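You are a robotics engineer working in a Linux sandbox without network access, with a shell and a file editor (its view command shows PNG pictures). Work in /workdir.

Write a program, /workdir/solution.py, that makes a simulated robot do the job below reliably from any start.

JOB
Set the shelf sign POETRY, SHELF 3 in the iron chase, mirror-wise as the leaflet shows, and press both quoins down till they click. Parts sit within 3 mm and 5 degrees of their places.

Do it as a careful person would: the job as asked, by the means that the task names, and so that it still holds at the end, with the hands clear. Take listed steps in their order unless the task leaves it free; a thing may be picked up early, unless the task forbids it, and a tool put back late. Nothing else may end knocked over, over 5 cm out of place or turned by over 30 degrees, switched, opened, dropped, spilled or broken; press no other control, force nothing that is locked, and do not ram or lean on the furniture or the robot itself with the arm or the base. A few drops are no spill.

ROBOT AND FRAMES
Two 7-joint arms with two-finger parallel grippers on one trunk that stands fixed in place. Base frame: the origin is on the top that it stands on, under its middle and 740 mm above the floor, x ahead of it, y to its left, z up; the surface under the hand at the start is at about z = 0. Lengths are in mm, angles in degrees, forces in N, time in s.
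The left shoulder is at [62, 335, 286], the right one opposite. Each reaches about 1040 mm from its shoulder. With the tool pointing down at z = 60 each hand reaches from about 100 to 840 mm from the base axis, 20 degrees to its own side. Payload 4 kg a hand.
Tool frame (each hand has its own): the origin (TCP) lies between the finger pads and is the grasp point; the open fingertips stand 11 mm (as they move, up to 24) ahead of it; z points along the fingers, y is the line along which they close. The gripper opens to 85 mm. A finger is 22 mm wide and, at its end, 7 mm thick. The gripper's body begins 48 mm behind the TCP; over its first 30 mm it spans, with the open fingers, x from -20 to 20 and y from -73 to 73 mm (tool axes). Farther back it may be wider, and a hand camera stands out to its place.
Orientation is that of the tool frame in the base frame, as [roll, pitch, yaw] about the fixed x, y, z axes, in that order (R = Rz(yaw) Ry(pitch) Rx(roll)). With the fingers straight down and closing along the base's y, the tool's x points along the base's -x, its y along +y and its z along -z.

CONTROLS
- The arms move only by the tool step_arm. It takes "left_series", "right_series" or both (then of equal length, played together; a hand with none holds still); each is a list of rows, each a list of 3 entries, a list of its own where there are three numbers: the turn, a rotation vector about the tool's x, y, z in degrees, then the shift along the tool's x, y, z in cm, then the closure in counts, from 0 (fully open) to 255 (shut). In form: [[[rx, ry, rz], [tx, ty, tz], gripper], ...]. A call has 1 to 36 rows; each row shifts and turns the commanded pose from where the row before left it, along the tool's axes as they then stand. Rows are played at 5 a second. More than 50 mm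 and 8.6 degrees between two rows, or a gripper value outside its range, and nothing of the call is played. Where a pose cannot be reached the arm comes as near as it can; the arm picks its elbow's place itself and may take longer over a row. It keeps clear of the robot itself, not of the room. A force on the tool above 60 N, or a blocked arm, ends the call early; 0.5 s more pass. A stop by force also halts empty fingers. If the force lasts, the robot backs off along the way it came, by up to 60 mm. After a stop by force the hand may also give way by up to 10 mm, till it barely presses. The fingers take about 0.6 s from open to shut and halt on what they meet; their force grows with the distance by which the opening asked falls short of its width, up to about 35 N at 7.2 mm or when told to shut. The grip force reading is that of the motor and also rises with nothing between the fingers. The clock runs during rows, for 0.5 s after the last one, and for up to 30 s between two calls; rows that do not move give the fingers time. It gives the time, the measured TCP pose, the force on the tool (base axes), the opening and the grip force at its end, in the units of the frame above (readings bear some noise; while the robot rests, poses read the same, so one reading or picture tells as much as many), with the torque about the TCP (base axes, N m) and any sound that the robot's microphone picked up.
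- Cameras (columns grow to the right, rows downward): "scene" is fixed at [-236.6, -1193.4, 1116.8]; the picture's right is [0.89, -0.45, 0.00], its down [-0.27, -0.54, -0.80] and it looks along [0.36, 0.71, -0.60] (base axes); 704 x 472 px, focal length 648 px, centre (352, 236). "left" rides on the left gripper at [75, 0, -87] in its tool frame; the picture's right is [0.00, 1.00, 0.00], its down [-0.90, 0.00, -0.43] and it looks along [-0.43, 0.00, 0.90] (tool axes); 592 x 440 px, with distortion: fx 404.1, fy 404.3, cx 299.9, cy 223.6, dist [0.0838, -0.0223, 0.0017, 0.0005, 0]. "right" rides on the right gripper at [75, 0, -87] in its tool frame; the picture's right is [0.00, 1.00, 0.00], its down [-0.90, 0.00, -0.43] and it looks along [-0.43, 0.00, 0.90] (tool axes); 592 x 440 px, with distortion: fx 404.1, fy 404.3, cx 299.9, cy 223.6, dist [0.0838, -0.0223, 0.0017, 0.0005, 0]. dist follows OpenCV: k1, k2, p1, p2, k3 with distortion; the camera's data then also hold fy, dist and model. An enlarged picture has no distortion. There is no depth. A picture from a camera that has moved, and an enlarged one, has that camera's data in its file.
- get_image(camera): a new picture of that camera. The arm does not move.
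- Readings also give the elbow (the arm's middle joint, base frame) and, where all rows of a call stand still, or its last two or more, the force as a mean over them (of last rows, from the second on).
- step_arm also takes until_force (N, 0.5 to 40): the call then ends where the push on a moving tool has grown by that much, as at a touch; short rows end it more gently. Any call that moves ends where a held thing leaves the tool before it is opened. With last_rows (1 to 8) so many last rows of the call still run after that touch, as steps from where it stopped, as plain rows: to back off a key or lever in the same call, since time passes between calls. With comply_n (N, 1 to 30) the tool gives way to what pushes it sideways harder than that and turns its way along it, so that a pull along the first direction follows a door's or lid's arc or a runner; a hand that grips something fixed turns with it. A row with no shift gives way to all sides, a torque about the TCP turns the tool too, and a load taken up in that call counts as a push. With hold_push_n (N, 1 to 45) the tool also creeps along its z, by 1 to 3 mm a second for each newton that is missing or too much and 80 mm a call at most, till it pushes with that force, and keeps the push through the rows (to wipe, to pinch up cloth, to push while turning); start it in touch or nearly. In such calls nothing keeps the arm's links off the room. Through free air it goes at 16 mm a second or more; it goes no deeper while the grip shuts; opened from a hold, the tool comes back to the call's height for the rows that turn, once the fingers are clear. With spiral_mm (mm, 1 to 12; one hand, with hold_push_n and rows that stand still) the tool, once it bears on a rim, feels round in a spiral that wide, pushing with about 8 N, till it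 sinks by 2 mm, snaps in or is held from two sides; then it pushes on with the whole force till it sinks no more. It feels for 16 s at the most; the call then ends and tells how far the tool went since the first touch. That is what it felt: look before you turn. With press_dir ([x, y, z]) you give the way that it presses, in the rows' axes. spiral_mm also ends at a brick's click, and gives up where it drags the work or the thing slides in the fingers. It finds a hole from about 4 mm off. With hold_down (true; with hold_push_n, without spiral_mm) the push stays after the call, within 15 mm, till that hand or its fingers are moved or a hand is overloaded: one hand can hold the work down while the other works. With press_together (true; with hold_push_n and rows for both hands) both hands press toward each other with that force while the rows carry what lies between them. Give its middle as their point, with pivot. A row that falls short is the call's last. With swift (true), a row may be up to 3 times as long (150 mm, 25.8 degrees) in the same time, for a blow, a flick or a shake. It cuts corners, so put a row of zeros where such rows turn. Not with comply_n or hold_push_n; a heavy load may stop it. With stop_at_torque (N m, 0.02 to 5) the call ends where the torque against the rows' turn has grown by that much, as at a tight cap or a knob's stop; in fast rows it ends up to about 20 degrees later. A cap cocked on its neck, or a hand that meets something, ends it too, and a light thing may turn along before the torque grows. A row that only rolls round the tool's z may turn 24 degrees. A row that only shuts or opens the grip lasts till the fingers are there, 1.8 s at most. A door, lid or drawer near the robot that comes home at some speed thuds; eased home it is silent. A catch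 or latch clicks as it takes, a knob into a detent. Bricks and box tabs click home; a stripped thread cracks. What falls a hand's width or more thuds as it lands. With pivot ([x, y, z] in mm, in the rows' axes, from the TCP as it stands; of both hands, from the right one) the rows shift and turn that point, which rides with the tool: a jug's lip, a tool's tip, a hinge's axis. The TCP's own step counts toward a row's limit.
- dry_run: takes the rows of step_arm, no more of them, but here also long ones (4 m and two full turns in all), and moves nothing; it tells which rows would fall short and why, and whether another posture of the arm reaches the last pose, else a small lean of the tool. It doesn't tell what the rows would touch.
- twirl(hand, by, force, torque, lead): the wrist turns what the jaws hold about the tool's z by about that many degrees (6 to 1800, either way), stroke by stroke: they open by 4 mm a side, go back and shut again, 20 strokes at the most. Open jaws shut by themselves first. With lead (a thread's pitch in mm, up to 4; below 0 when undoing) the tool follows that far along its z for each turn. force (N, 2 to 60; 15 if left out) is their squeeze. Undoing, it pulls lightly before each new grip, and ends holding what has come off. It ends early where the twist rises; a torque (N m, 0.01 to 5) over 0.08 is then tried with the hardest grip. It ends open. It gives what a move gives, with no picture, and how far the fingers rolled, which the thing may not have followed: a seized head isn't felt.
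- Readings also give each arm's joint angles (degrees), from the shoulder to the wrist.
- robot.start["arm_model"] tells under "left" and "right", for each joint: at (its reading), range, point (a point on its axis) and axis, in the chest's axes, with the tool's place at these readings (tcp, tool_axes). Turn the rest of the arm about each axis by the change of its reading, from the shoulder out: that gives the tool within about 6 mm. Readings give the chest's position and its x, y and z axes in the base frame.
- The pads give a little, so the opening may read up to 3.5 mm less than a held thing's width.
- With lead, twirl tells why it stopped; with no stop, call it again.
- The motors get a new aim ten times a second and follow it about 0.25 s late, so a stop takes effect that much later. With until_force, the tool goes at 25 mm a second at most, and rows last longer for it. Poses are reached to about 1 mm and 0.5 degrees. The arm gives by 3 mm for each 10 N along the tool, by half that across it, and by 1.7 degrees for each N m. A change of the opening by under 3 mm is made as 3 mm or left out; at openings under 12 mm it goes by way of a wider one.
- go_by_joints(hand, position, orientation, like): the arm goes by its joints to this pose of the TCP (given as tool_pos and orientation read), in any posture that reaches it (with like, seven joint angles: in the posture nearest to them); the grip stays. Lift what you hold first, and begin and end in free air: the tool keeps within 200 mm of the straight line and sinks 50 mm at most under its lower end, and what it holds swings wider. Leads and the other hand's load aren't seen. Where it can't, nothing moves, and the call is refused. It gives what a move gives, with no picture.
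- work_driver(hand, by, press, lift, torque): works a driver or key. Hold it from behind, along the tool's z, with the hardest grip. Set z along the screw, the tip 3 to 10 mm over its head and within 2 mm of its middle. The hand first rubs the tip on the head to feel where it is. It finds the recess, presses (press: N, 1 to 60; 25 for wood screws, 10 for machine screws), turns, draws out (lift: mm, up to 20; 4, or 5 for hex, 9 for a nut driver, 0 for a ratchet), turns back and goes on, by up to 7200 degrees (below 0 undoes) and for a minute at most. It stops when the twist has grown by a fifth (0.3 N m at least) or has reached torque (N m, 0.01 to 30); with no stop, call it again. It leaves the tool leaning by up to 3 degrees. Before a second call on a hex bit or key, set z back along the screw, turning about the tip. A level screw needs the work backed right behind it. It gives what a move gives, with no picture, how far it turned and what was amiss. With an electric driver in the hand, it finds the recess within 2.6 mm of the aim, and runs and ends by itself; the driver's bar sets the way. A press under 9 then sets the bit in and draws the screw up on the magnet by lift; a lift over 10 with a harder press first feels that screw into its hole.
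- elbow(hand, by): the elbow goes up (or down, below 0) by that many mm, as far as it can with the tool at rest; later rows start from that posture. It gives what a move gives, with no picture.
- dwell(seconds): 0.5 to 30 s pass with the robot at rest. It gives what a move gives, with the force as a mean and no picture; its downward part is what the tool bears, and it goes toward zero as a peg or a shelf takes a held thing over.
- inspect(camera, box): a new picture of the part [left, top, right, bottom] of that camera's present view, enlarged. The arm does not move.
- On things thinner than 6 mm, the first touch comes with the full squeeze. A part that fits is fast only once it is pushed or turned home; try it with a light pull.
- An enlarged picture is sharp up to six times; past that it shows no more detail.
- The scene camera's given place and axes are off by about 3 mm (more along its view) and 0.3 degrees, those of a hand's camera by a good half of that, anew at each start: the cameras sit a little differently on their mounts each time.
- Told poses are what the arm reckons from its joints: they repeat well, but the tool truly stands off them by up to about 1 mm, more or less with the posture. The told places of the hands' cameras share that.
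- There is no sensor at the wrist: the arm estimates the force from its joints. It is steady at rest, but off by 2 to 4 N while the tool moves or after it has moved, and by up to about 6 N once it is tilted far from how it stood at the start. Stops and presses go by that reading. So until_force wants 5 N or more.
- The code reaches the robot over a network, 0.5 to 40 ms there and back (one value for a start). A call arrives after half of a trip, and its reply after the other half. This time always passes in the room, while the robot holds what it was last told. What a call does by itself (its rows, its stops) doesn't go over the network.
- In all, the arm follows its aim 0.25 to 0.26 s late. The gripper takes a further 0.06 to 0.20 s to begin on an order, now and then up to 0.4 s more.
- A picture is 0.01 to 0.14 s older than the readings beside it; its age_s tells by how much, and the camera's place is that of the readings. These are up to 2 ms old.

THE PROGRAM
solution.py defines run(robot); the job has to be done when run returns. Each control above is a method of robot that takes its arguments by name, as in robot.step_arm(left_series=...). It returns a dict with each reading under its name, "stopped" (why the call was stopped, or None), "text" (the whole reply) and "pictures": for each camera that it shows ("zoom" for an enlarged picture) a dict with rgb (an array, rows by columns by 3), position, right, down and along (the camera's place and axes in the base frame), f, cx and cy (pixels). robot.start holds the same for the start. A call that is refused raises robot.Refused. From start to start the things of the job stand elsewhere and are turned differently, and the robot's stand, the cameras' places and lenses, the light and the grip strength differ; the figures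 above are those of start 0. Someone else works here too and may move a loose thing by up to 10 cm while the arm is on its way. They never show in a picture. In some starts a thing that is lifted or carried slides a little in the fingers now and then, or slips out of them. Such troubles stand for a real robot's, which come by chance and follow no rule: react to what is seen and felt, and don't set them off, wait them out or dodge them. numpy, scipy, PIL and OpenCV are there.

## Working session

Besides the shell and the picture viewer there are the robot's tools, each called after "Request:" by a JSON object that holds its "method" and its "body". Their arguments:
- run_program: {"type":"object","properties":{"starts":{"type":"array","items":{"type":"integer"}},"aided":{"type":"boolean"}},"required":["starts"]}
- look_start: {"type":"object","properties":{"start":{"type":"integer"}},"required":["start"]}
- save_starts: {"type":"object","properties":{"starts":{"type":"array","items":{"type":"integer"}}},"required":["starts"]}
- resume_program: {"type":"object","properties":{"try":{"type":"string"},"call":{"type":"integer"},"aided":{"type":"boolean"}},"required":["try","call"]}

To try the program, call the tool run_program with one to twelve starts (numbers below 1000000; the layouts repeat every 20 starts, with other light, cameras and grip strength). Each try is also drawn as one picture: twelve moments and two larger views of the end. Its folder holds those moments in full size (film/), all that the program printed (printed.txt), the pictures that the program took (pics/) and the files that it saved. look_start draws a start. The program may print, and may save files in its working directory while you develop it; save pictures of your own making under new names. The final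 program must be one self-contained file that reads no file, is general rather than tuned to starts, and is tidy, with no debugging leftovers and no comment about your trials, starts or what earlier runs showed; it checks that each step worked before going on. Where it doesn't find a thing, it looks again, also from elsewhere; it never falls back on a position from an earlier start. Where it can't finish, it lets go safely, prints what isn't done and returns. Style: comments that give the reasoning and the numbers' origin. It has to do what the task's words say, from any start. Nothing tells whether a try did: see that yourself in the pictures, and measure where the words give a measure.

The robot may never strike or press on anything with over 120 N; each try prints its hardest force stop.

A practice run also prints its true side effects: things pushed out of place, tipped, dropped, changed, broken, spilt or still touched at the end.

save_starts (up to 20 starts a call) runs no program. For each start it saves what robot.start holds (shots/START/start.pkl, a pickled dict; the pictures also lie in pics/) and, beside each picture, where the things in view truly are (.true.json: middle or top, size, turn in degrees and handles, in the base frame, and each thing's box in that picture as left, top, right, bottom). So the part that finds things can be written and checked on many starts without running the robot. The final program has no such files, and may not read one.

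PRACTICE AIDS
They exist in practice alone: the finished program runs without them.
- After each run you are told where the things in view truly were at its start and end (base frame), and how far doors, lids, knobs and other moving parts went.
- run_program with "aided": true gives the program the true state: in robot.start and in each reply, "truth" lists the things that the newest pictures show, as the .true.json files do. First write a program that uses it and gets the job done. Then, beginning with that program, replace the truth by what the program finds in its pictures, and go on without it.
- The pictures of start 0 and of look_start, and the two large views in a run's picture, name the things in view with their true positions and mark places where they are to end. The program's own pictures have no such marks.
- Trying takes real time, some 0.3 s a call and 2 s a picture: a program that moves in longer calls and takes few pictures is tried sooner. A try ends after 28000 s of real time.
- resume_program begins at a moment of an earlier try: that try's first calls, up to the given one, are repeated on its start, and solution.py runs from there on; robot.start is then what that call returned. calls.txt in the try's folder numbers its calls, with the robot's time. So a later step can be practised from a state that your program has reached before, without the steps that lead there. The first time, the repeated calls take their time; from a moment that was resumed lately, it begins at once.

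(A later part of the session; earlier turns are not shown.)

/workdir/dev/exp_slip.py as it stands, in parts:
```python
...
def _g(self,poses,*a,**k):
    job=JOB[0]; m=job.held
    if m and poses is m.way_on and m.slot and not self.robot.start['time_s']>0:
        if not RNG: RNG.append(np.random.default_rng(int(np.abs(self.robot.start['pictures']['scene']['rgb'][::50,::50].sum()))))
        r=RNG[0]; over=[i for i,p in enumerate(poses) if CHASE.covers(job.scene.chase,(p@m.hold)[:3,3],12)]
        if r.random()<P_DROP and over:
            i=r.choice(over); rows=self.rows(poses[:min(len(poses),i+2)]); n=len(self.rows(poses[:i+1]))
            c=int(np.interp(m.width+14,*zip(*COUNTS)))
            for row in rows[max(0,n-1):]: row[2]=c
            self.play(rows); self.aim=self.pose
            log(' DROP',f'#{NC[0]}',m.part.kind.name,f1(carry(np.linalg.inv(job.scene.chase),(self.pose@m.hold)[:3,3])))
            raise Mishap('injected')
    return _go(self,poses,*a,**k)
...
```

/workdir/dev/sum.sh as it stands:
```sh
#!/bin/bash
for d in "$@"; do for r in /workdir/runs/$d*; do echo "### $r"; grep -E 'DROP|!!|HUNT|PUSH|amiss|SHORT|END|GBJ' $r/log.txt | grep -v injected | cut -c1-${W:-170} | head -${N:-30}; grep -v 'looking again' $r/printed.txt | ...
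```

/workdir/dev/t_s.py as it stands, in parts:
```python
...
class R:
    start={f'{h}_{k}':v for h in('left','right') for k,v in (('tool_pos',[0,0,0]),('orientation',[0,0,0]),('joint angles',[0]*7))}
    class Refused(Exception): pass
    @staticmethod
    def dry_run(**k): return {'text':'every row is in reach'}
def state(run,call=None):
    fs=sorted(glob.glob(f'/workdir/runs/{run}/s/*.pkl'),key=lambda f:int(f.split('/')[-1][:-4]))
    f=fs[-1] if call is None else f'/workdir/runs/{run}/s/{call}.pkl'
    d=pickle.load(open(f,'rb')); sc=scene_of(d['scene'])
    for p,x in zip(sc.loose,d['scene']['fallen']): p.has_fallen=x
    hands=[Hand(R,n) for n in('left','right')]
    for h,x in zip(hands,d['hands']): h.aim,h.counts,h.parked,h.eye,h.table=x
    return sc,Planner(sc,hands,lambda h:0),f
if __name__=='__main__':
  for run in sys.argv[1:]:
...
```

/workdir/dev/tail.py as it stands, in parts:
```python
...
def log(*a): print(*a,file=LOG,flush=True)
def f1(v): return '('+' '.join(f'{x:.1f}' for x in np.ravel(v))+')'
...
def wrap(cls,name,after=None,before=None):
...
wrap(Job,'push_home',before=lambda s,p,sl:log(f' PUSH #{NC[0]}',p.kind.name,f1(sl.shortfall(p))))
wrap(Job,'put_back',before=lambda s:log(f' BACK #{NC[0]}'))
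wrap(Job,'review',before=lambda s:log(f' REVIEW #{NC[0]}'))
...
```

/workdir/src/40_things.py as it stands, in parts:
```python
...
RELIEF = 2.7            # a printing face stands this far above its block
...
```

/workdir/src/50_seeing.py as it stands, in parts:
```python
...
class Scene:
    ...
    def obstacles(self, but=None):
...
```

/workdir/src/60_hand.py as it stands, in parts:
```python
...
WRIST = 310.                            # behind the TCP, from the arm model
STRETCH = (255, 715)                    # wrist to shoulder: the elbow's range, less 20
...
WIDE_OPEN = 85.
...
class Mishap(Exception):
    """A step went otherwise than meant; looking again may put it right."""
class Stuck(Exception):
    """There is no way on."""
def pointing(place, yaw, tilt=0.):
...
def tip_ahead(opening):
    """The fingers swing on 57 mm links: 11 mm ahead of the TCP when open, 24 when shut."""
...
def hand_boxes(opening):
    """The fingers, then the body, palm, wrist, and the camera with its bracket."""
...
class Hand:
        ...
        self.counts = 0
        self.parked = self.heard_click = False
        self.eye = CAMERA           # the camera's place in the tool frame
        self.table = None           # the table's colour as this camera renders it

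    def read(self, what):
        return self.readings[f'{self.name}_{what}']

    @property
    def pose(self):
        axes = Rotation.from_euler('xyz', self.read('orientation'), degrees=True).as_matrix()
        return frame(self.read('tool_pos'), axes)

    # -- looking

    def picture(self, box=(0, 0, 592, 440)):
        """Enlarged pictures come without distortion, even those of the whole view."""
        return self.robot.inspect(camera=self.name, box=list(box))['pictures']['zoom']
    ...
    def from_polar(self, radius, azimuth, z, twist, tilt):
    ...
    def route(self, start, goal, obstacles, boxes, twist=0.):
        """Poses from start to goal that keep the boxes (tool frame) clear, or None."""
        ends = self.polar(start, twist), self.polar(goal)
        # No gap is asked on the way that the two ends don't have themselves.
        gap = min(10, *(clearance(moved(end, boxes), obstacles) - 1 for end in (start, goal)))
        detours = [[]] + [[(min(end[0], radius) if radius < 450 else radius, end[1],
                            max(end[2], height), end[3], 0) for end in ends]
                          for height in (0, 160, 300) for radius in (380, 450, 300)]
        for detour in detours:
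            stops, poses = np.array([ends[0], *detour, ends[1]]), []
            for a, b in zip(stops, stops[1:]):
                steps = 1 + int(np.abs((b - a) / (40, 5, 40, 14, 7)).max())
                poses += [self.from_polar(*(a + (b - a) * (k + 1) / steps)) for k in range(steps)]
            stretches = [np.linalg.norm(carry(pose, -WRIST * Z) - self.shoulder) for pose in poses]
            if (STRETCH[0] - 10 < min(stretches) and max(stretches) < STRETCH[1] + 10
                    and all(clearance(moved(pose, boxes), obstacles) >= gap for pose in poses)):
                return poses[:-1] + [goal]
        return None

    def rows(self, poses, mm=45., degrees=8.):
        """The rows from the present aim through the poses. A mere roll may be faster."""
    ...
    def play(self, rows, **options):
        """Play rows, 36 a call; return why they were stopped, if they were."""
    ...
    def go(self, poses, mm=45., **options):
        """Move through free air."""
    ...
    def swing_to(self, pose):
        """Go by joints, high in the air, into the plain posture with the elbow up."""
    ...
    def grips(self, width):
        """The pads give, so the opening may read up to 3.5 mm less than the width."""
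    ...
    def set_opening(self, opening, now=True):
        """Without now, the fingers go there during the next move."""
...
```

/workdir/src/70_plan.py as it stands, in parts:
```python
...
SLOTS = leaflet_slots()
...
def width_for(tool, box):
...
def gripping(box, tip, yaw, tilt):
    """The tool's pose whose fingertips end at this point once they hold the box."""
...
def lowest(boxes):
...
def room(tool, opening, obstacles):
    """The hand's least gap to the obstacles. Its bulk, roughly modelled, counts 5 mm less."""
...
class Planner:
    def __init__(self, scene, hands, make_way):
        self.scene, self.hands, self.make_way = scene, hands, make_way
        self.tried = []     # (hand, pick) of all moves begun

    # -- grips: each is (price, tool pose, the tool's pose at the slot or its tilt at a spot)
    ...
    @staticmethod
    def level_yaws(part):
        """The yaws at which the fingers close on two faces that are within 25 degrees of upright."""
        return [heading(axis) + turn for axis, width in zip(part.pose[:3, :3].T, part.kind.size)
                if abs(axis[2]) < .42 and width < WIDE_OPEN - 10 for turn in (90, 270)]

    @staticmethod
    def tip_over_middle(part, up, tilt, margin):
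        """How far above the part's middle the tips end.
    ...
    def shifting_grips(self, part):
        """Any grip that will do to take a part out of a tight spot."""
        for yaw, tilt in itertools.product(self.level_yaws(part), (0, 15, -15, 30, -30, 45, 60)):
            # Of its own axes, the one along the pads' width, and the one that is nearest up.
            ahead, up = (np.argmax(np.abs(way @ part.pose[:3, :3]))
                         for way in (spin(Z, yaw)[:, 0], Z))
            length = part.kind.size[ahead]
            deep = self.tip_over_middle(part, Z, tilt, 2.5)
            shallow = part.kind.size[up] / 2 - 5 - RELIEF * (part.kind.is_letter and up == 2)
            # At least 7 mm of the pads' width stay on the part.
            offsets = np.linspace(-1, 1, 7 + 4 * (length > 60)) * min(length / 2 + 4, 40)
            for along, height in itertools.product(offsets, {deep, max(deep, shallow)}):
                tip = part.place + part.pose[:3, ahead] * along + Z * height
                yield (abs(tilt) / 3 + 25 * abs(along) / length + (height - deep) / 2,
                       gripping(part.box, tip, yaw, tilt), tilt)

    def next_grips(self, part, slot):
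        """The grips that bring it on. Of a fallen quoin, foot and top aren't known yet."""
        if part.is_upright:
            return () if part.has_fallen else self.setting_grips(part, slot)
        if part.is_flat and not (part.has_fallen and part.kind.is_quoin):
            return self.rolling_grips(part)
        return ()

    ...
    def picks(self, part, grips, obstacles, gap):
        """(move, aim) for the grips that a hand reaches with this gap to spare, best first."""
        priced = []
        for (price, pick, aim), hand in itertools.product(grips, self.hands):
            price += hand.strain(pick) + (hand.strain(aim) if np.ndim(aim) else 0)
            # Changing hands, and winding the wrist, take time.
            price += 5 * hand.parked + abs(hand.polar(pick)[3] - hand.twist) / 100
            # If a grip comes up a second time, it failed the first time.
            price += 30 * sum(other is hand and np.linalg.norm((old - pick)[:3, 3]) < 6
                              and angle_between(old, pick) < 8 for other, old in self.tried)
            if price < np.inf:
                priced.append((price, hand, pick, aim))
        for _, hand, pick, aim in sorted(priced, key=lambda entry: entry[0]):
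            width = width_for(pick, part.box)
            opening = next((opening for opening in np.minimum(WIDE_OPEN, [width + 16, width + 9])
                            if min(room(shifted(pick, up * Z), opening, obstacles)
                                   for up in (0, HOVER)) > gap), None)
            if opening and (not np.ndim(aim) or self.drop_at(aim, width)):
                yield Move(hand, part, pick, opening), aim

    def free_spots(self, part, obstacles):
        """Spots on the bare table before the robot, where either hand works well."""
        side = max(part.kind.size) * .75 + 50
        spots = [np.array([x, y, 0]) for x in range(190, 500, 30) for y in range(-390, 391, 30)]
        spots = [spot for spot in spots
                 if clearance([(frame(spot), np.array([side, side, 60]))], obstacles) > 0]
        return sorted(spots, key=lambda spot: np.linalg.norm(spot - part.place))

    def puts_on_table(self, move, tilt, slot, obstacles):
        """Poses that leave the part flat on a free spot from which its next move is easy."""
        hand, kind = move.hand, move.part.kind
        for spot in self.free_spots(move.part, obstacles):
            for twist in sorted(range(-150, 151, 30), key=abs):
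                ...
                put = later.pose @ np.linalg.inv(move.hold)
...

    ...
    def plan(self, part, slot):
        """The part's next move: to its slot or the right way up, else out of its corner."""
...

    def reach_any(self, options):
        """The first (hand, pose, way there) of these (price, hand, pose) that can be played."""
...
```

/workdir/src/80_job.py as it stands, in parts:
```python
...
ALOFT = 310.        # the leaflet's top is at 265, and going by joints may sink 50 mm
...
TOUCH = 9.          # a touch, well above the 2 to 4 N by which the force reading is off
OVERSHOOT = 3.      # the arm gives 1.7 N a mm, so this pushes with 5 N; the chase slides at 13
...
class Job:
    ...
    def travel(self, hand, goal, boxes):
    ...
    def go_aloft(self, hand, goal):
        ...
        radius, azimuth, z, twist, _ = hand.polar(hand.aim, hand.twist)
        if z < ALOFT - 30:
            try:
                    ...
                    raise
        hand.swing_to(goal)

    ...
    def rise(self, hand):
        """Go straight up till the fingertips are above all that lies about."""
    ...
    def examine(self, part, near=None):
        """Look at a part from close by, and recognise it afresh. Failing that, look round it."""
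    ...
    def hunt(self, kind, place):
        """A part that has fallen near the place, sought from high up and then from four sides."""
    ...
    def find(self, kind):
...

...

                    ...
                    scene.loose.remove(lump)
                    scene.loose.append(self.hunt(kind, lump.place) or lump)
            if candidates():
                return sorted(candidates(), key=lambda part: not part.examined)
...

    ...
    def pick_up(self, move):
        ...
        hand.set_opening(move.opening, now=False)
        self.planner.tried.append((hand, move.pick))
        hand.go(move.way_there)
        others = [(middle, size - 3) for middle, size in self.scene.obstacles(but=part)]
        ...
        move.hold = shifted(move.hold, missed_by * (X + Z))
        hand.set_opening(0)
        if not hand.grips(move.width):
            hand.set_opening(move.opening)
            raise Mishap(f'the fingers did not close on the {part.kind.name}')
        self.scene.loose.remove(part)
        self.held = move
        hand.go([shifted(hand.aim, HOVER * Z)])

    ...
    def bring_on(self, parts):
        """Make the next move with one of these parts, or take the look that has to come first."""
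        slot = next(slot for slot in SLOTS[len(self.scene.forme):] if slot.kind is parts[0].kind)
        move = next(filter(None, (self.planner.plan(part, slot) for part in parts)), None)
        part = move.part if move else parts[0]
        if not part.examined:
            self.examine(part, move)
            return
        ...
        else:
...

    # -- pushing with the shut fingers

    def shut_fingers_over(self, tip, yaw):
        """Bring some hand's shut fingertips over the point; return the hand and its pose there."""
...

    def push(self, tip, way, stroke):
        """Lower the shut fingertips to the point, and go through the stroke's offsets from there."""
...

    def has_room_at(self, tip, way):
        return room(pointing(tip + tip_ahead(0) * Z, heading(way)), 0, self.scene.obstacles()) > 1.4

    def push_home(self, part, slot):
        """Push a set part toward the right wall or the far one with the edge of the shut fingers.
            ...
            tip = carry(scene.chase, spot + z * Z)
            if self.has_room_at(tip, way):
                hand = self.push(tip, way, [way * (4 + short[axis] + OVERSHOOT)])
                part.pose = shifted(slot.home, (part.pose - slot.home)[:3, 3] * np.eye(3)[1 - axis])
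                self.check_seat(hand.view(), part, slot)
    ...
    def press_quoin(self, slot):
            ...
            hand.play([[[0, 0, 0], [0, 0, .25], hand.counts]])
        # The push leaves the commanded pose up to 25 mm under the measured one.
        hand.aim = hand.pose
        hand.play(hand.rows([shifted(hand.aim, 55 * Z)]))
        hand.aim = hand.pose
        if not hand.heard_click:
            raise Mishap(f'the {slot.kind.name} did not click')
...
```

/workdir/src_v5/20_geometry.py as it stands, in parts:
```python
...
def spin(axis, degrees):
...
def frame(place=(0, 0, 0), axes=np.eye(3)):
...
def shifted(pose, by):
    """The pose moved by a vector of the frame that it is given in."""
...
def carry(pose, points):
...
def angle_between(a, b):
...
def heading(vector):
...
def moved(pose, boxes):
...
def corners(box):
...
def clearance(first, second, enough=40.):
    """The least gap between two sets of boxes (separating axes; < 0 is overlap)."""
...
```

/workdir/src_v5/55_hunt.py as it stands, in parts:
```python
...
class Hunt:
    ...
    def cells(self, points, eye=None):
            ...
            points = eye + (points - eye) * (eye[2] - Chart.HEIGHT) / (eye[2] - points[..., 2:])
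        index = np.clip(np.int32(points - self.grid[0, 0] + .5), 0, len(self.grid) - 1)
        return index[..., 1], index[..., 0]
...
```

```bash
cd /workdir && python3 - <<'EOF'
def sub(f,a,b):
    s=open(f).read(); assert s.count(a)==1,(f,a,s.count(a)); open(f,'w').write(s.replace(a,b))
def between(f,a,b):
    s=open(f).read(); i=s.index(a); return s[i:s.index(b,i)]
P='src/70_plan.py'; J='src/80_job.py'; H='src/60_hand.py'
sub('src/55_hunt.py',"np.clip(np.int32(points - self.grid[0, 0] + .5), 0, len(self.grid) - 1)","np.int32(np.clip(points - self.grid[0, 0] + .5, 0, len(self.grid) - 1))")
sub(P,"        self.tried = []     # (hand, pick) of all moves begun\n","        self.failed = []    # the moves that were begun and not finished\n")
sub(P,between(P,"            # If a grip comes up a second time","            if price < np.inf:\n                priced"),
'''            price += 30 * sum(move.hand is hand and np.linalg.norm((move.pick - pick)[:3, 3]) < 6
                              and angle_between(move.pick, pick) < 8 for move in self.failed)
''')
sub(P,between(P,"    def level_yaws(part):","    @staticmethod\n    def tip_over_middle"),
'''    def level_yaws(part):
        """The yaws that close the fingers along or across the part's most level edge."""
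        edge = part.pose[:3, np.argmin(np.abs(part.pose[2, :3]))]
        return [yaw for yaw in heading(edge) + np.arange(0, 360, 90)
                if width_for(pointing(part.place, yaw), part.box) < WIDE_OPEN - 10]

''')
sub(P,between(P,"            # Of its own axes, the one along","    def next_grips"),
'''            # Its own axes nearest to the pads' width, to the fingers' line, and to upright.
            alignment = np.abs(spin(Z, yaw).T @ part.pose[:3, :3])
            (ahead, _, up), askew = alignment.argmax(1), np.sqrt(1.001 - alignment[1].max() ** 2)
            deep = self.tip_over_middle(part, Z, tilt, 2.5)
            shallow = part.kind.size[up] / 2 - 5 - RELIEF * (part.kind.is_letter and up == 2)
            if askew > .42:
                shallow = -2    # over 25 degrees: the pads meet edges, and have to reach below them
            # At least 7 mm of the pads' width stay on the part.
            length = part.kind.size[ahead]
            offsets = np.linspace(-1, 1, 7 + 4 * (length > 60)) * min(length / 2 + 4, 40)
            for along, height in itertools.product(offsets, {deep, max(deep, shallow)}):
                tip = part.place + part.pose[:3, ahead] * along + Z * height
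                yield (abs(tilt) / 3 + 25 * abs(along) / length + (height - deep) / 2 + 30 * askew,
                       gripping(part.box, tip, yaw, tilt), tilt)

''')
sub(P,between(P,"    def free_spots(","    def puts_on_table"),
'''    @staticmethod
    def free_spots(part, obstacles):
        """Spots on the bare table where either hand works well: the roomy and near ones first."""
        wanted = part.kind.size.max() * .4 + 30
        spots = [np.array([x, y, 0]) for x in range(160, 500, 30) for y in range(-450, 451, 30)]
        gaps = [clearance([(frame(spot), np.array([1, 1, 60]))], obstacles, wanted) for spot in spots]
        priced = [(np.linalg.norm(spot - part.place) + 20 * (wanted - gap), spot)
                  for spot, gap in zip(spots, gaps) if gap > 30]
        return [spot for _, spot in sorted(priced, key=lambda entry: entry[0])]

''')
sub(P,'''    def reach_any(self, options):''','''    def has_room(self, tip, yaw, but=None):
        """Whether the shut fingers can stand upright with their tips at this point."""
        return room(pointing(tip + tip_ahead(0) * Z, yaw), 0, self.scene.obstacles(but)) > 1.4

    def drags(self, part):
        """(fingertips' point, yaw, shift) for dragging a part by its top, the most freeing first."""
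        size, axes = part.kind.size, part.pose[:3, :3]
        beside = [box for box in self.scene.obstacles(but=part)
                  if lowest([part.box]) + 3 < corners(box)[:, 2].max()]
        tightest, options = min(0, clearance([part.box], beside)) - 1, []
        for way in (spin(Z, bearing) @ X for bearing in range(0, 360, 15)):
            for mm in range(5, 61, 5):
                gap = clearance([(shifted(part.pose, mm * way), size)], beside, 25)
                if gap < tightest:
                    break
                if mm > 10:
                    options.append((mm / 20 - gap, mm * way))
        top = part.place + Z * (size / 2 / np.maximum(np.abs(axes[2]), .01)).min()
        length = axes[:, size.argmax()] * size.max()
        for _, by in sorted(options, key=lambda option: option[0]):
            for share, turn in itertools.product((0, .2, -.2), (0, 90)):
                tip, yaw = top + share * length, heading(length) + turn
                if all(self.has_room(tip + by * k / 4, yaw, but=part) for k in range(5)):
                    yield tip, yaw, by
                    break

    def reach_any(self, options):''')
sub(J,between(J,"    def has_room_at(","    def push_home("),'''    def drag(self, part):
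        """Bear on a part that can't be gripped and drag it: the pads hold better than the floor."""
        for tip, yaw, by in itertools.islice(self.planner.drags(part), 1):
            hand, start = self.shut_fingers_over(tip, yaw)
            part.examined = False
            hand.go([shifted(start, 20 * Z)])
            hand.move([shifted(start, -5 * Z)], until_force=6)
            hand.play(hand.rows([shifted(hand.aim, by)], mm=4), hold_push_n=TOUCH)
            hand.lift_off()
            part.pose = shifted(part.pose, by)
            return
        raise Stuck(f'no hand can get at the {part.kind.name}')

''')
sub(J,between(J,"    def push(self, tip, way, stroke):","    def drag("),'')
sub(J,'''            if self.has_room_at(tip, way):
                hand = self.push(tip, way, [way * (4 + short[axis] + OVERSHOOT)])
''','''            if self.planner.has_room(tip, heading(way)):
                hand, start = self.shut_fingers_over(tip, heading(way))
                hand.go([shifted(start, 28 * Z)])
                hand.go([start], until_force=TOUCH)
                hand.move([shifted(start, way * (4 + short[axis] + OVERSHOOT))], mm=4,
                          until_force=TOUCH + 3)
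                hand.go([shifted(hand.pose, -4 * way)])
                self.rise(hand)
''')
sub(J,'''        # The push leaves the commanded pose up to 25 mm under the measured one.
        hand.aim = hand.pose
        hand.play(hand.rows([shifted(hand.aim, 55 * Z)]))
        hand.aim = hand.pose
''','''        hand.lift_off()
''')
sub(H,'''    @property
    def is_contorted''','''    def lift_off(self):
        """Rise from a held push, which leaves the commanded pose up to 25 mm too low."""
        self.play(self.rows([shifted(self.aim, 55 * Z)]))
        self.aim = self.pose

    @property
    def is_contorted''')
sub(J,between(J,"        if not part.examined:\n            self.examine(part, move)","    # -- pushing with"),'''        failures = sum(np.linalg.norm(old.part.place - part.place) < 6 for old in planner.failed)
        if not part.examined:
            self.examine(part, move)
        elif move is None or failures > 1:
            planner.failed.clear()
            self.drag(part)
        else:
            planner.failed.append(move)
            self.pick_up(move)
            move.hand.go(move.way_on)
            (self.put_in_chase if move.slot else self.put_on_table)(move)
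            planner.failed.pop()

''')
sub(J,'''        slot = next(slot for slot in SLOTS[len(self.scene.forme):] if slot.kind is parts[0].kind)
        move = next(filter(None, (self.planner.plan(part, slot) for part in parts)), None)
''','''        planner = self.planner
        slot = next(slot for slot in SLOTS[len(self.scene.forme):] if slot.kind is parts[0].kind)
        move = next(filter(None, (planner.plan(part, slot) for part in parts)), None)
''')
sub(J,"        self.planner.tried.append((hand, move.pick))\n","")
sub(J,'''        hand.set_opening(0)
        if not hand.grips(move.width):
''','''        hand.set_opening(0)
        if not part.is_flat:
            # One that lay aslant may turn either way in the pads, or stay as it is.
            move.width = np.clip(hand.read('opening'), part.kind.size.min() - RELIEF, move.opening - 5)
        if not hand.grips(move.width):
''')
sub(J,'''                    scene.loose.append(self.hunt(kind, lump.place) or lump)
''','''                    part = self.hunt(kind, lump.place)
                    scene.loose.append(part or lump)
''')
sub(J,between(J,"        if z < ALOFT - 30:","        hand.swing_to(goal)"),'''        # The other arm's pedestal may be in the way; straight ahead there is more room.
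        for share in (1, .7, .3) if z < ALOFT - 30 else ():
            with contextlib.suppress(Mishap):
                self.travel(hand, hand.from_polar(np.clip(radius, 330, 400), azimuth * share, ALOFT,
                                                  np.clip(twist, -130, 130), 0),
                            hand_boxes(hand.read('opening')))
                break
        if hand.pose[2, 3] < ALOFT / 2:
            raise Mishap(f'the {hand.name} hand finds no way up')
''')
sub(H,between(H,"        # No gap is asked on the way","        return None\n\n    def rows"),'''        # No gap is asked on the way that the two ends don't have themselves.
        most = min(clearance(moved(end, boxes), obstacles) for end in (start, goal)) - 1
        detours = [[]] + [[(min(end[0], radius) if radius < 450 else radius, end[1],
                            max(end[2], height), end[3], 0) for end in ends]
                          for height in (0, 160, 300) for radius in (380, 450, 300)]
        for gap, detour in itertools.product((min(most, 10), min(most, 5)), detours):
            stops, poses = np.array([ends[0], *detour, ends[1]]), []
            for a, b in zip(stops, stops[1:]):
                steps = 1 + int(np.abs((b - a) / (40, 5, 40, 14, 7)).max())
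                poses += [self.from_polar(*(a + (b - a) * (k + 1) / steps)) for k in range(steps)]
            stretches = [np.linalg.norm(carry(pose, -WRIST * Z) - self.shoulder) for pose in poses]
            if (STRETCH[0] - 10 < min(stretches) and max(stretches) < STRETCH[1] + 10
                    and all(clearance(moved(pose, boxes), obstacles) >= gap for pose in poses)):
                return poses[:-1] + [goal]
''')
t=open('dev/tail.py').read()
t=t.replace("wrap(Job,'put_back'","wrap(Job,'drag',after=lambda s,r,b,p:log(f' DRAG #{NC[0]}',p.kind.name,f1(b),'->',f1(p.place)),before=lambda s,p:p.place)\nwrap(Job,'put_back'")
open('dev/tail.py','w').write(t)
t=open('dev/exp_slip.py').read().replace(" and not self.robot.start['time_s']>0","").replace("self.robot.start['pictures']['scene']['rgb'][::50,::50].sum()","1000*self.robot.start['time_s']+sum(p['rgb'][::50,::50].sum() for p in self.robot.start.get('pictures',{}).values())")
open('dev/exp_slip.py','w').write(t)
EOF
sed -i 's/DROP|/DROP|DRAG|/' dev/sum.sh; python3 dev/t_s.py 028_start53 028_start54 028_start58; python3 dev/t_plan.py 2 6 7 | tail -12 | cut -c1-200
```

```text
/workdir/runs/028_start53/s/258.pkl quad [379.65 116.93  10.  ] picks [0, 0] spots 124 1.5157134532928467
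None 1.5000956058502197
[(array([379.65, 116.93,  16.  ]), np.float64(159.70738419644064), array([-28.28, -28.28,   0.  ])), (array([379.65, 116.93,  16.  ]), np.float64(159.70738419644064), array([-30.31, -17.5 ,   0.  ]))] 0.016593217849731445
/workdir/runs/028_start54/s/629.pkl long reglet [342.52  90.45  31.18] picks [36, 96] spots 154 1.857001543045044
('left', array([342.52,  90.45,  53.21]), (np.float64(269.1281767074137), np.float64(0.0)), array([159.93, -89.68,  30.23])) 0.07054686546325684
[(array([342.52,  90.45,  39.7 ]), np.float64(89.1281767074136), array([ 3.88, 14.49,  0.  ])), (array([342.52,  90.45,  39.7 ]), np.float64(89.1281767074136), array([  3.88, -14.49,   0.  ]))] 0.01222991943359375
/workdir/runs/028_start58/s/235.pkl long reglet [453.59 -46.29   8.5 ] picks [107, 312] spots 122 1.8475277423858643
('left', array([448.08, -77.81,  28.74]), (np.float64(260.0967694422264), np.float64(0.0)), array([ 228.91, -240.73,   29.94])) 0.11009526252746582
[(array([453.59, -46.29,  17.  ]), np.float64(80.09676944222637), array([-10.61,  10.61,   0.  ])), (array([453.59, -46.29,  17.  ]), np.float64(80.09676944222637), array([-12.99,   7.5 ,   0.  ]))] 0.026197433471679688
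2 quad:l/1 P:l/1 O:r/1 E:r/1 T:l/1 R:r/1 Y:r/1 quad:l12/3 long:l/1 S:r/4 H:l/4 E:l12/7 L:l/4 F:l/4 word:r/7 3:r/4 long:l/7 shor:r/7 blue:[l-30>60]r/3 red :[r-30>60]l/3 0s
6 quad:l/1 P:r/1 O:r/1 E:l/1 T:l/1 R:l/1 Y:r/1 quad:r/1 long:l/1 S:r-24/8 H:l/4 E:r/4 L:r/4 F:r/4 word:[l-15>-15]l/7 3:l/4 long:l/7 shor:l/7 blue:[l-30>60]r/3 red :[l0>0][l-30>60]l/3 2s
7 quad:l/1 P:r/1 O:r/1 E:l/1 T:r/1 R:l/1 Y:r/1 quad:r/1 long:l/1 S:l/4 H:[r45>45]r/4 E:l-12/6 L:l/4 F:l-24/8 word:r/7 3:r/4 long:l/7 shor:l/7 blue:[l-36>54]r/3 red :[l0>-0][r-36>54]l/3 1s
```

```bash
cd /workdir && ls && wc -l src/* && cat src/10_head* src/20_geometry* src/30_view*
```

```text
dev
mont.py
pics
runs
shots
solution.py
src
src_v3
src_v4
src_v5
start0
view
    19 src/10_head.py
    89 src/20_geometry.py
   161 src/30_view.py
   164 src/40_things.py
   376 src/50_seeing.py
   201 src/55_hunt.py
   273 src/60_hand.py
   307 src/70_plan.py
   514 src/80_job.py
  2104 total
"""Set POETRY / SHELF 3 in the iron chase, mirror-wise, and lock it with the quoins.

The hand cameras survey the table. Each part is then looked at closely, picked up,
measured in the fingers, lowered a little short of its place, slid home against the
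wall and its neighbour, and checked. A part that lies the wrong way up, or where the
grip for setting can't get at it, is first rolled over or moved to a free spot.
Lengths are in mm, angles in degrees, forces in N.
"""

import collections
import contextlib
import itertools

import cv2
import numpy as np
from scipy.ndimage import maximum_filter1d
from scipy.optimize import differential_evolution
from scipy.spatial import ConvexHull
from scipy.spatial.transform import Rotation


# ---------------------------------------------------------------------------
# Geometry. A frame is a 4 x 4 matrix; a box is (frame of its middle, size).
# ---------------------------------------------------------------------------

X, Y, Z = np.eye(3)


def spin(axis, degrees):
    return Rotation.from_rotvec(np.asarray(axis, float) * degrees, degrees=True).as_matrix()


def frame(place=(0, 0, 0), axes=np.eye(3)):
    result = np.eye(4)
    result[:3, :3], result[:3, 3] = axes, place
    return result


def shifted(pose, by):
    """The pose moved by a vector of the frame that it is given in."""
    return frame(by) @ pose


def carry(pose, points):
    return np.asarray(points, float) @ pose[:3, :3].T + pose[:3, 3]


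def angle_between(a, b):
    return np.degrees(Rotation.from_matrix(a[:3, :3].T @ b[:3, :3]).magnitude())


def squared(axes, to):
    """The axes, turned the shortest way that lays one of them along this direction."""
    nearest = axes[:, np.argmax(np.abs(to @ axes))]
    return Rotation.align_vectors([to], [nearest * np.sign(nearest @ to)])[0].as_matrix() @ axes


def heading(vector):
    return np.degrees(np.arctan2(vector[1], vector[0]))


def wrapped(degrees):
    return (degrees + 180) % 360 - 180


def box_between(low, high):
    low, high = np.array(low, float), np.array(high, float)
    return frame((low + high) / 2), np.abs(high - low)


def moved(pose, boxes):
    return [(pose @ middle, size) for middle, size in boxes]


def corners(box):
    return carry(box[0], np.array(list(itertools.product((-.5, .5), repeat=3))) * box[1])


def clearance(first, second, enough=40.):
    """The least gap between two sets of boxes (separating axes; < 0 is overlap)."""
    if not first or not second:
        return enough
    (pose_a, size_a), (pose_b, size_b) = (map(np.array, zip(*s)) for s in (first, second))
    apart = pose_a[:, None, :3, 3] - pose_b[None, :, :3, 3]
    radii = (np.linalg.norm(size_a, axis=1)[:, None] + np.linalg.norm(size_b, axis=1)) / 2
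    i, j = np.nonzero(np.linalg.norm(apart, axis=2) - radii < enough)
    if not len(i):
        return enough
    a, b = (pose[k, :3, :3].transpose(0, 2, 1) for pose, k in ((pose_a, i), (pose_b, j)))
    axes = np.concatenate([a, b, np.cross(a[:, :, None], b[:, None]).reshape(-1, 9, 3)], 1)
    length = np.linalg.norm(axes, axis=2)
    gap = np.abs(axes @ apart[i, j, :, None])
    for own, size in ((a, size_a[i]), (b, size_b[j])):
        gap -= np.abs(axes @ own.transpose(0, 2, 1)) @ size[:, :, None] / 2
    gap = np.where(length > 1e-3, gap[..., 0] / np.maximum(length, 1e-3), -np.inf)
    return min(enough, gap.max(1).min())


def behind(boxes, eye, points, margin=0.):
    """Which points the boxes, grown by the margin, hide from the eye."""
    hidden = np.zeros(points.shape[:-1], bool)
    for pose, size in boxes:
        start = (eye - pose[:3, 3]) @ pose[:3, :3]
        ray = (points - eye) @ pose[:3, :3] + 1e-9
        one, other = ((side * (size / 2 + margin) - start) / ray for side in (-1, 1))
        enter, leave = np.minimum(one, other).max(-1), np.maximum(one, other).min(-1)
        hidden |= (enter < leave) & (enter < 1) & (leave > 0)
    return hidden


# ---------------------------------------------------------------------------
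# Pictures, and fitting a model's edges to them
# ---------------------------------------------------------------------------

EDGE_STEP = .03     # slope per pixel that scores 0.5; grain makes about a fifth of it


class View:
    """One undistorted picture, with the camera's place and what blocks its sight."""

    def __init__(self, picture, eye, blockers=()):
        self.eye, self.blockers = np.array(eye, float), list(blockers)
        self.axes = np.array([picture['right'], picture['down'], picture['along']], float)
        self.focal = picture['f']
        self.centre = np.array([picture['cx'], picture['cy']]) - .5
        # Logarithms turn light and exposure into offsets, so that the two colour
        # ratios show the material and hardly the shadows. The 8 tames dark grain.
        smooth = cv2.GaussianBlur(np.asarray(picture['rgb'], np.float32), (0, 0), .9)
        red, green, blue = cv2.split(np.log(smooth + 8))
        self.colour = cv2.merge([red - green, green - blue, green])
        # A step in the ratios counts double: shadows make steps in brightness only.
        weighted = self.colour * np.float32([2, 2, 1])
        self.slopes = [cv2.Sobel(weighted, cv2.CV_32F, 1 - k, k, scale=1 / 8) for k in (0, 1)]

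    def project(self, points):
        local = (points - self.eye) @ self.axes.T
        return self.centre + self.focal * local[..., :2] / np.maximum(local[..., 2:], 1)

    def sees(self, points, blockers=(), margin=1.):
        pixels = self.project(points)
        inside = (pixels > 2) & (pixels < np.array(self.colour.shape[1::-1]) - 3)
        return inside.all(-1) & ~behind(self.blockers + list(blockers), self.eye, points, margin)

    @staticmethod
    def sample(image, pixels):
        return cv2.remap(image, pixels.astype(np.float32), None, cv2.INTER_LINEAR,
                         borderMode=cv2.BORDER_REPLICATE)

    def colour_at(self, points):
        return self.sample(self.colour, self.project(points))

    def edge_strength(self, pixels, normals, inked):
        """0..1 for the step across the normals; an inked edge has to get lighter."""
        across = sum(self.sample(slope, pixels) * normals[:, None, k, None]
                     for k, slope in enumerate(self.slopes))
        step = np.where(inked[:, None], np.maximum(across[..., 2], 0) / 2,
                        np.linalg.norm(across, axis=2))
        return step / (step + EDGE_STEP)


class Outline:
    """Points along a model's edges, each with the normals of the two faces there."""

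    def __init__(self, edges, spacing, least=1):
        rows = []
        for start, end, face, other_face, inked in edges:
            start, end = np.array(start, float), np.array(end, float)
            length = np.linalg.norm(end - start)
            count = max(1 if inked else least, round(length / spacing))
            rows += [(start + (end - start) * (k + .5) / count, (end - start) / length,
                      (face, other_face), inked) for k in range(count)]
        self.points, self.along, self.faces, self.inked = map(np.array, zip(*rows))

    def shown(self, view, pose, blockers=(), contour=False):
        """The points in sight: where they are, their normals in the picture, their ink.

        With contour, only the ink's edges and those against the background count.
        """
        points = carry(pose, self.points)
        sight = (view.eye - points) @ pose[:3, :3]
        sight /= np.linalg.norm(sight, axis=1, keepdims=True)
        facing = (self.faces @ sight[:, :, None])[..., 0] > .03
        keep = facing.any(1) & view.sees(points, blockers)
        if contour:
            keep &= self.inked | ~facing.all(1)
        points = points[keep]
        along = view.project(points + self.along[keep] @ pose[:3, :3].T) - view.project(points)
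        along /= np.linalg.norm(along, axis=1, keepdims=True) + 1e-9
        return points, along[:, ::-1] * (-1, 1), self.inked[keep]

    def contour_score(self, view, pose, blockers=()):
        """How well the contour fits. Unlike inner edges it shows in any light."""
        points, normals, inked = self.shown(view, pose, blockers, contour=True)
        if len(points) < 8:
            return 0.
        return view.edge_strength(view.project(points)[:, None], normals, inked).mean()


def ring(points, z, face=Z, inked=False):
    """The edges of a closed polygon at height z."""
    return [((*a, z), (*b, z), face, face, inked)
            for a, b in zip(points, [*points[1:], points[0]])]


def rectangle(width, length):
    return [(x * width / 2, y * length / 2) for x, y in ((-1, -1), (1, -1), (1, 1), (-1, 1))]


def solid_edges(vertices):
    """The edges of the convex solid with these corners."""
    hull = ConvexHull(vertices)
    normals = hull.equations[:, :3]
    return [(*vertices[np.intersect1d(hull.simplices[i], hull.simplices[j])],
             normals[i], normals[j], False)
            for i, neighbours in enumerate(hull.neighbors) for j in neighbours
            if i < j and normals[i] @ normals[j] < .999]


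def on_table(mm, degrees):
    """The freedoms of a thing at rest: (is it a turn, axis, how far to search)."""
    return [(False, X, mm), (False, Y, mm), (True, Z, degrees)]


def fit(views, outline, pose, freedoms, blockers=(), rounds=4):
    """The pose near this one that lays the outline on edges, and its score (0..1).

    Each round reads the edge strength along every point's normal once and then
    scores a whole grid of poses by table look-up. The readings are widened to the
    grid's pitch, so that no edge is stepped over; the next grid is a third as wide.
    """
    def nudge(amounts):
        result = pose.copy()
        for (turns, axis, _), amount in zip(freedoms, amounts):
            if turns:
                result[:3, :3] = spin(axis, amount) @ result[:3, :3]
            else:
                result[:3, 3] += axis * amount
        return result

    reach = np.array([freedom[2] for freedom in freedoms], float)
    grid = np.array(list(itertools.product(np.linspace(-1, 1, 9), repeat=len(reach))))
    score = 0.
    for _ in range(rounds):
        total, count = np.zeros(len(grid)), 0
        probes = [nudge(amounts) @ np.linalg.inv(pose) for amounts in np.diag(reach) / 10]
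        for view in views:
            points, normals, inked = outline.shown(view, pose, blockers)
            if len(points) < 8:
                continue
            pixels = view.project(points)
            rates = np.array([((view.project(carry(probe, points)) - pixels) * normals).sum(1)
                              for probe in probes]) * 10
            widest = np.abs(rates).sum(0)
            pitch = np.clip(widest.max() / 60, .1, 1)
            half = int(widest.max() / pitch) + 2
            offsets = np.arange(-half, half + 1) * pitch
            strength = view.edge_strength(pixels[:, None] + offsets[:, None] * normals[:, None],
                                          normals, inked)
            strength = maximum_filter1d(strength, 2 * int(widest.mean() / 10 / pitch) + 1)
            columns = np.rint(grid @ rates / pitch).astype(int) + half
            total += strength[np.arange(len(points)), columns].sum(1)
            count += len(points)
        if not count:
            return pose, 0.
        # The slight pull to the middle leaves alone what the edges in sight don't fix.
        best = np.argmax(total / count - .004 * (grid ** 2).sum(1) * reach[0] / freedoms[0][2])
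        pose, score = nudge(grid[best] * reach), total[best] / count
        reach /= 3
    return pose, score
```

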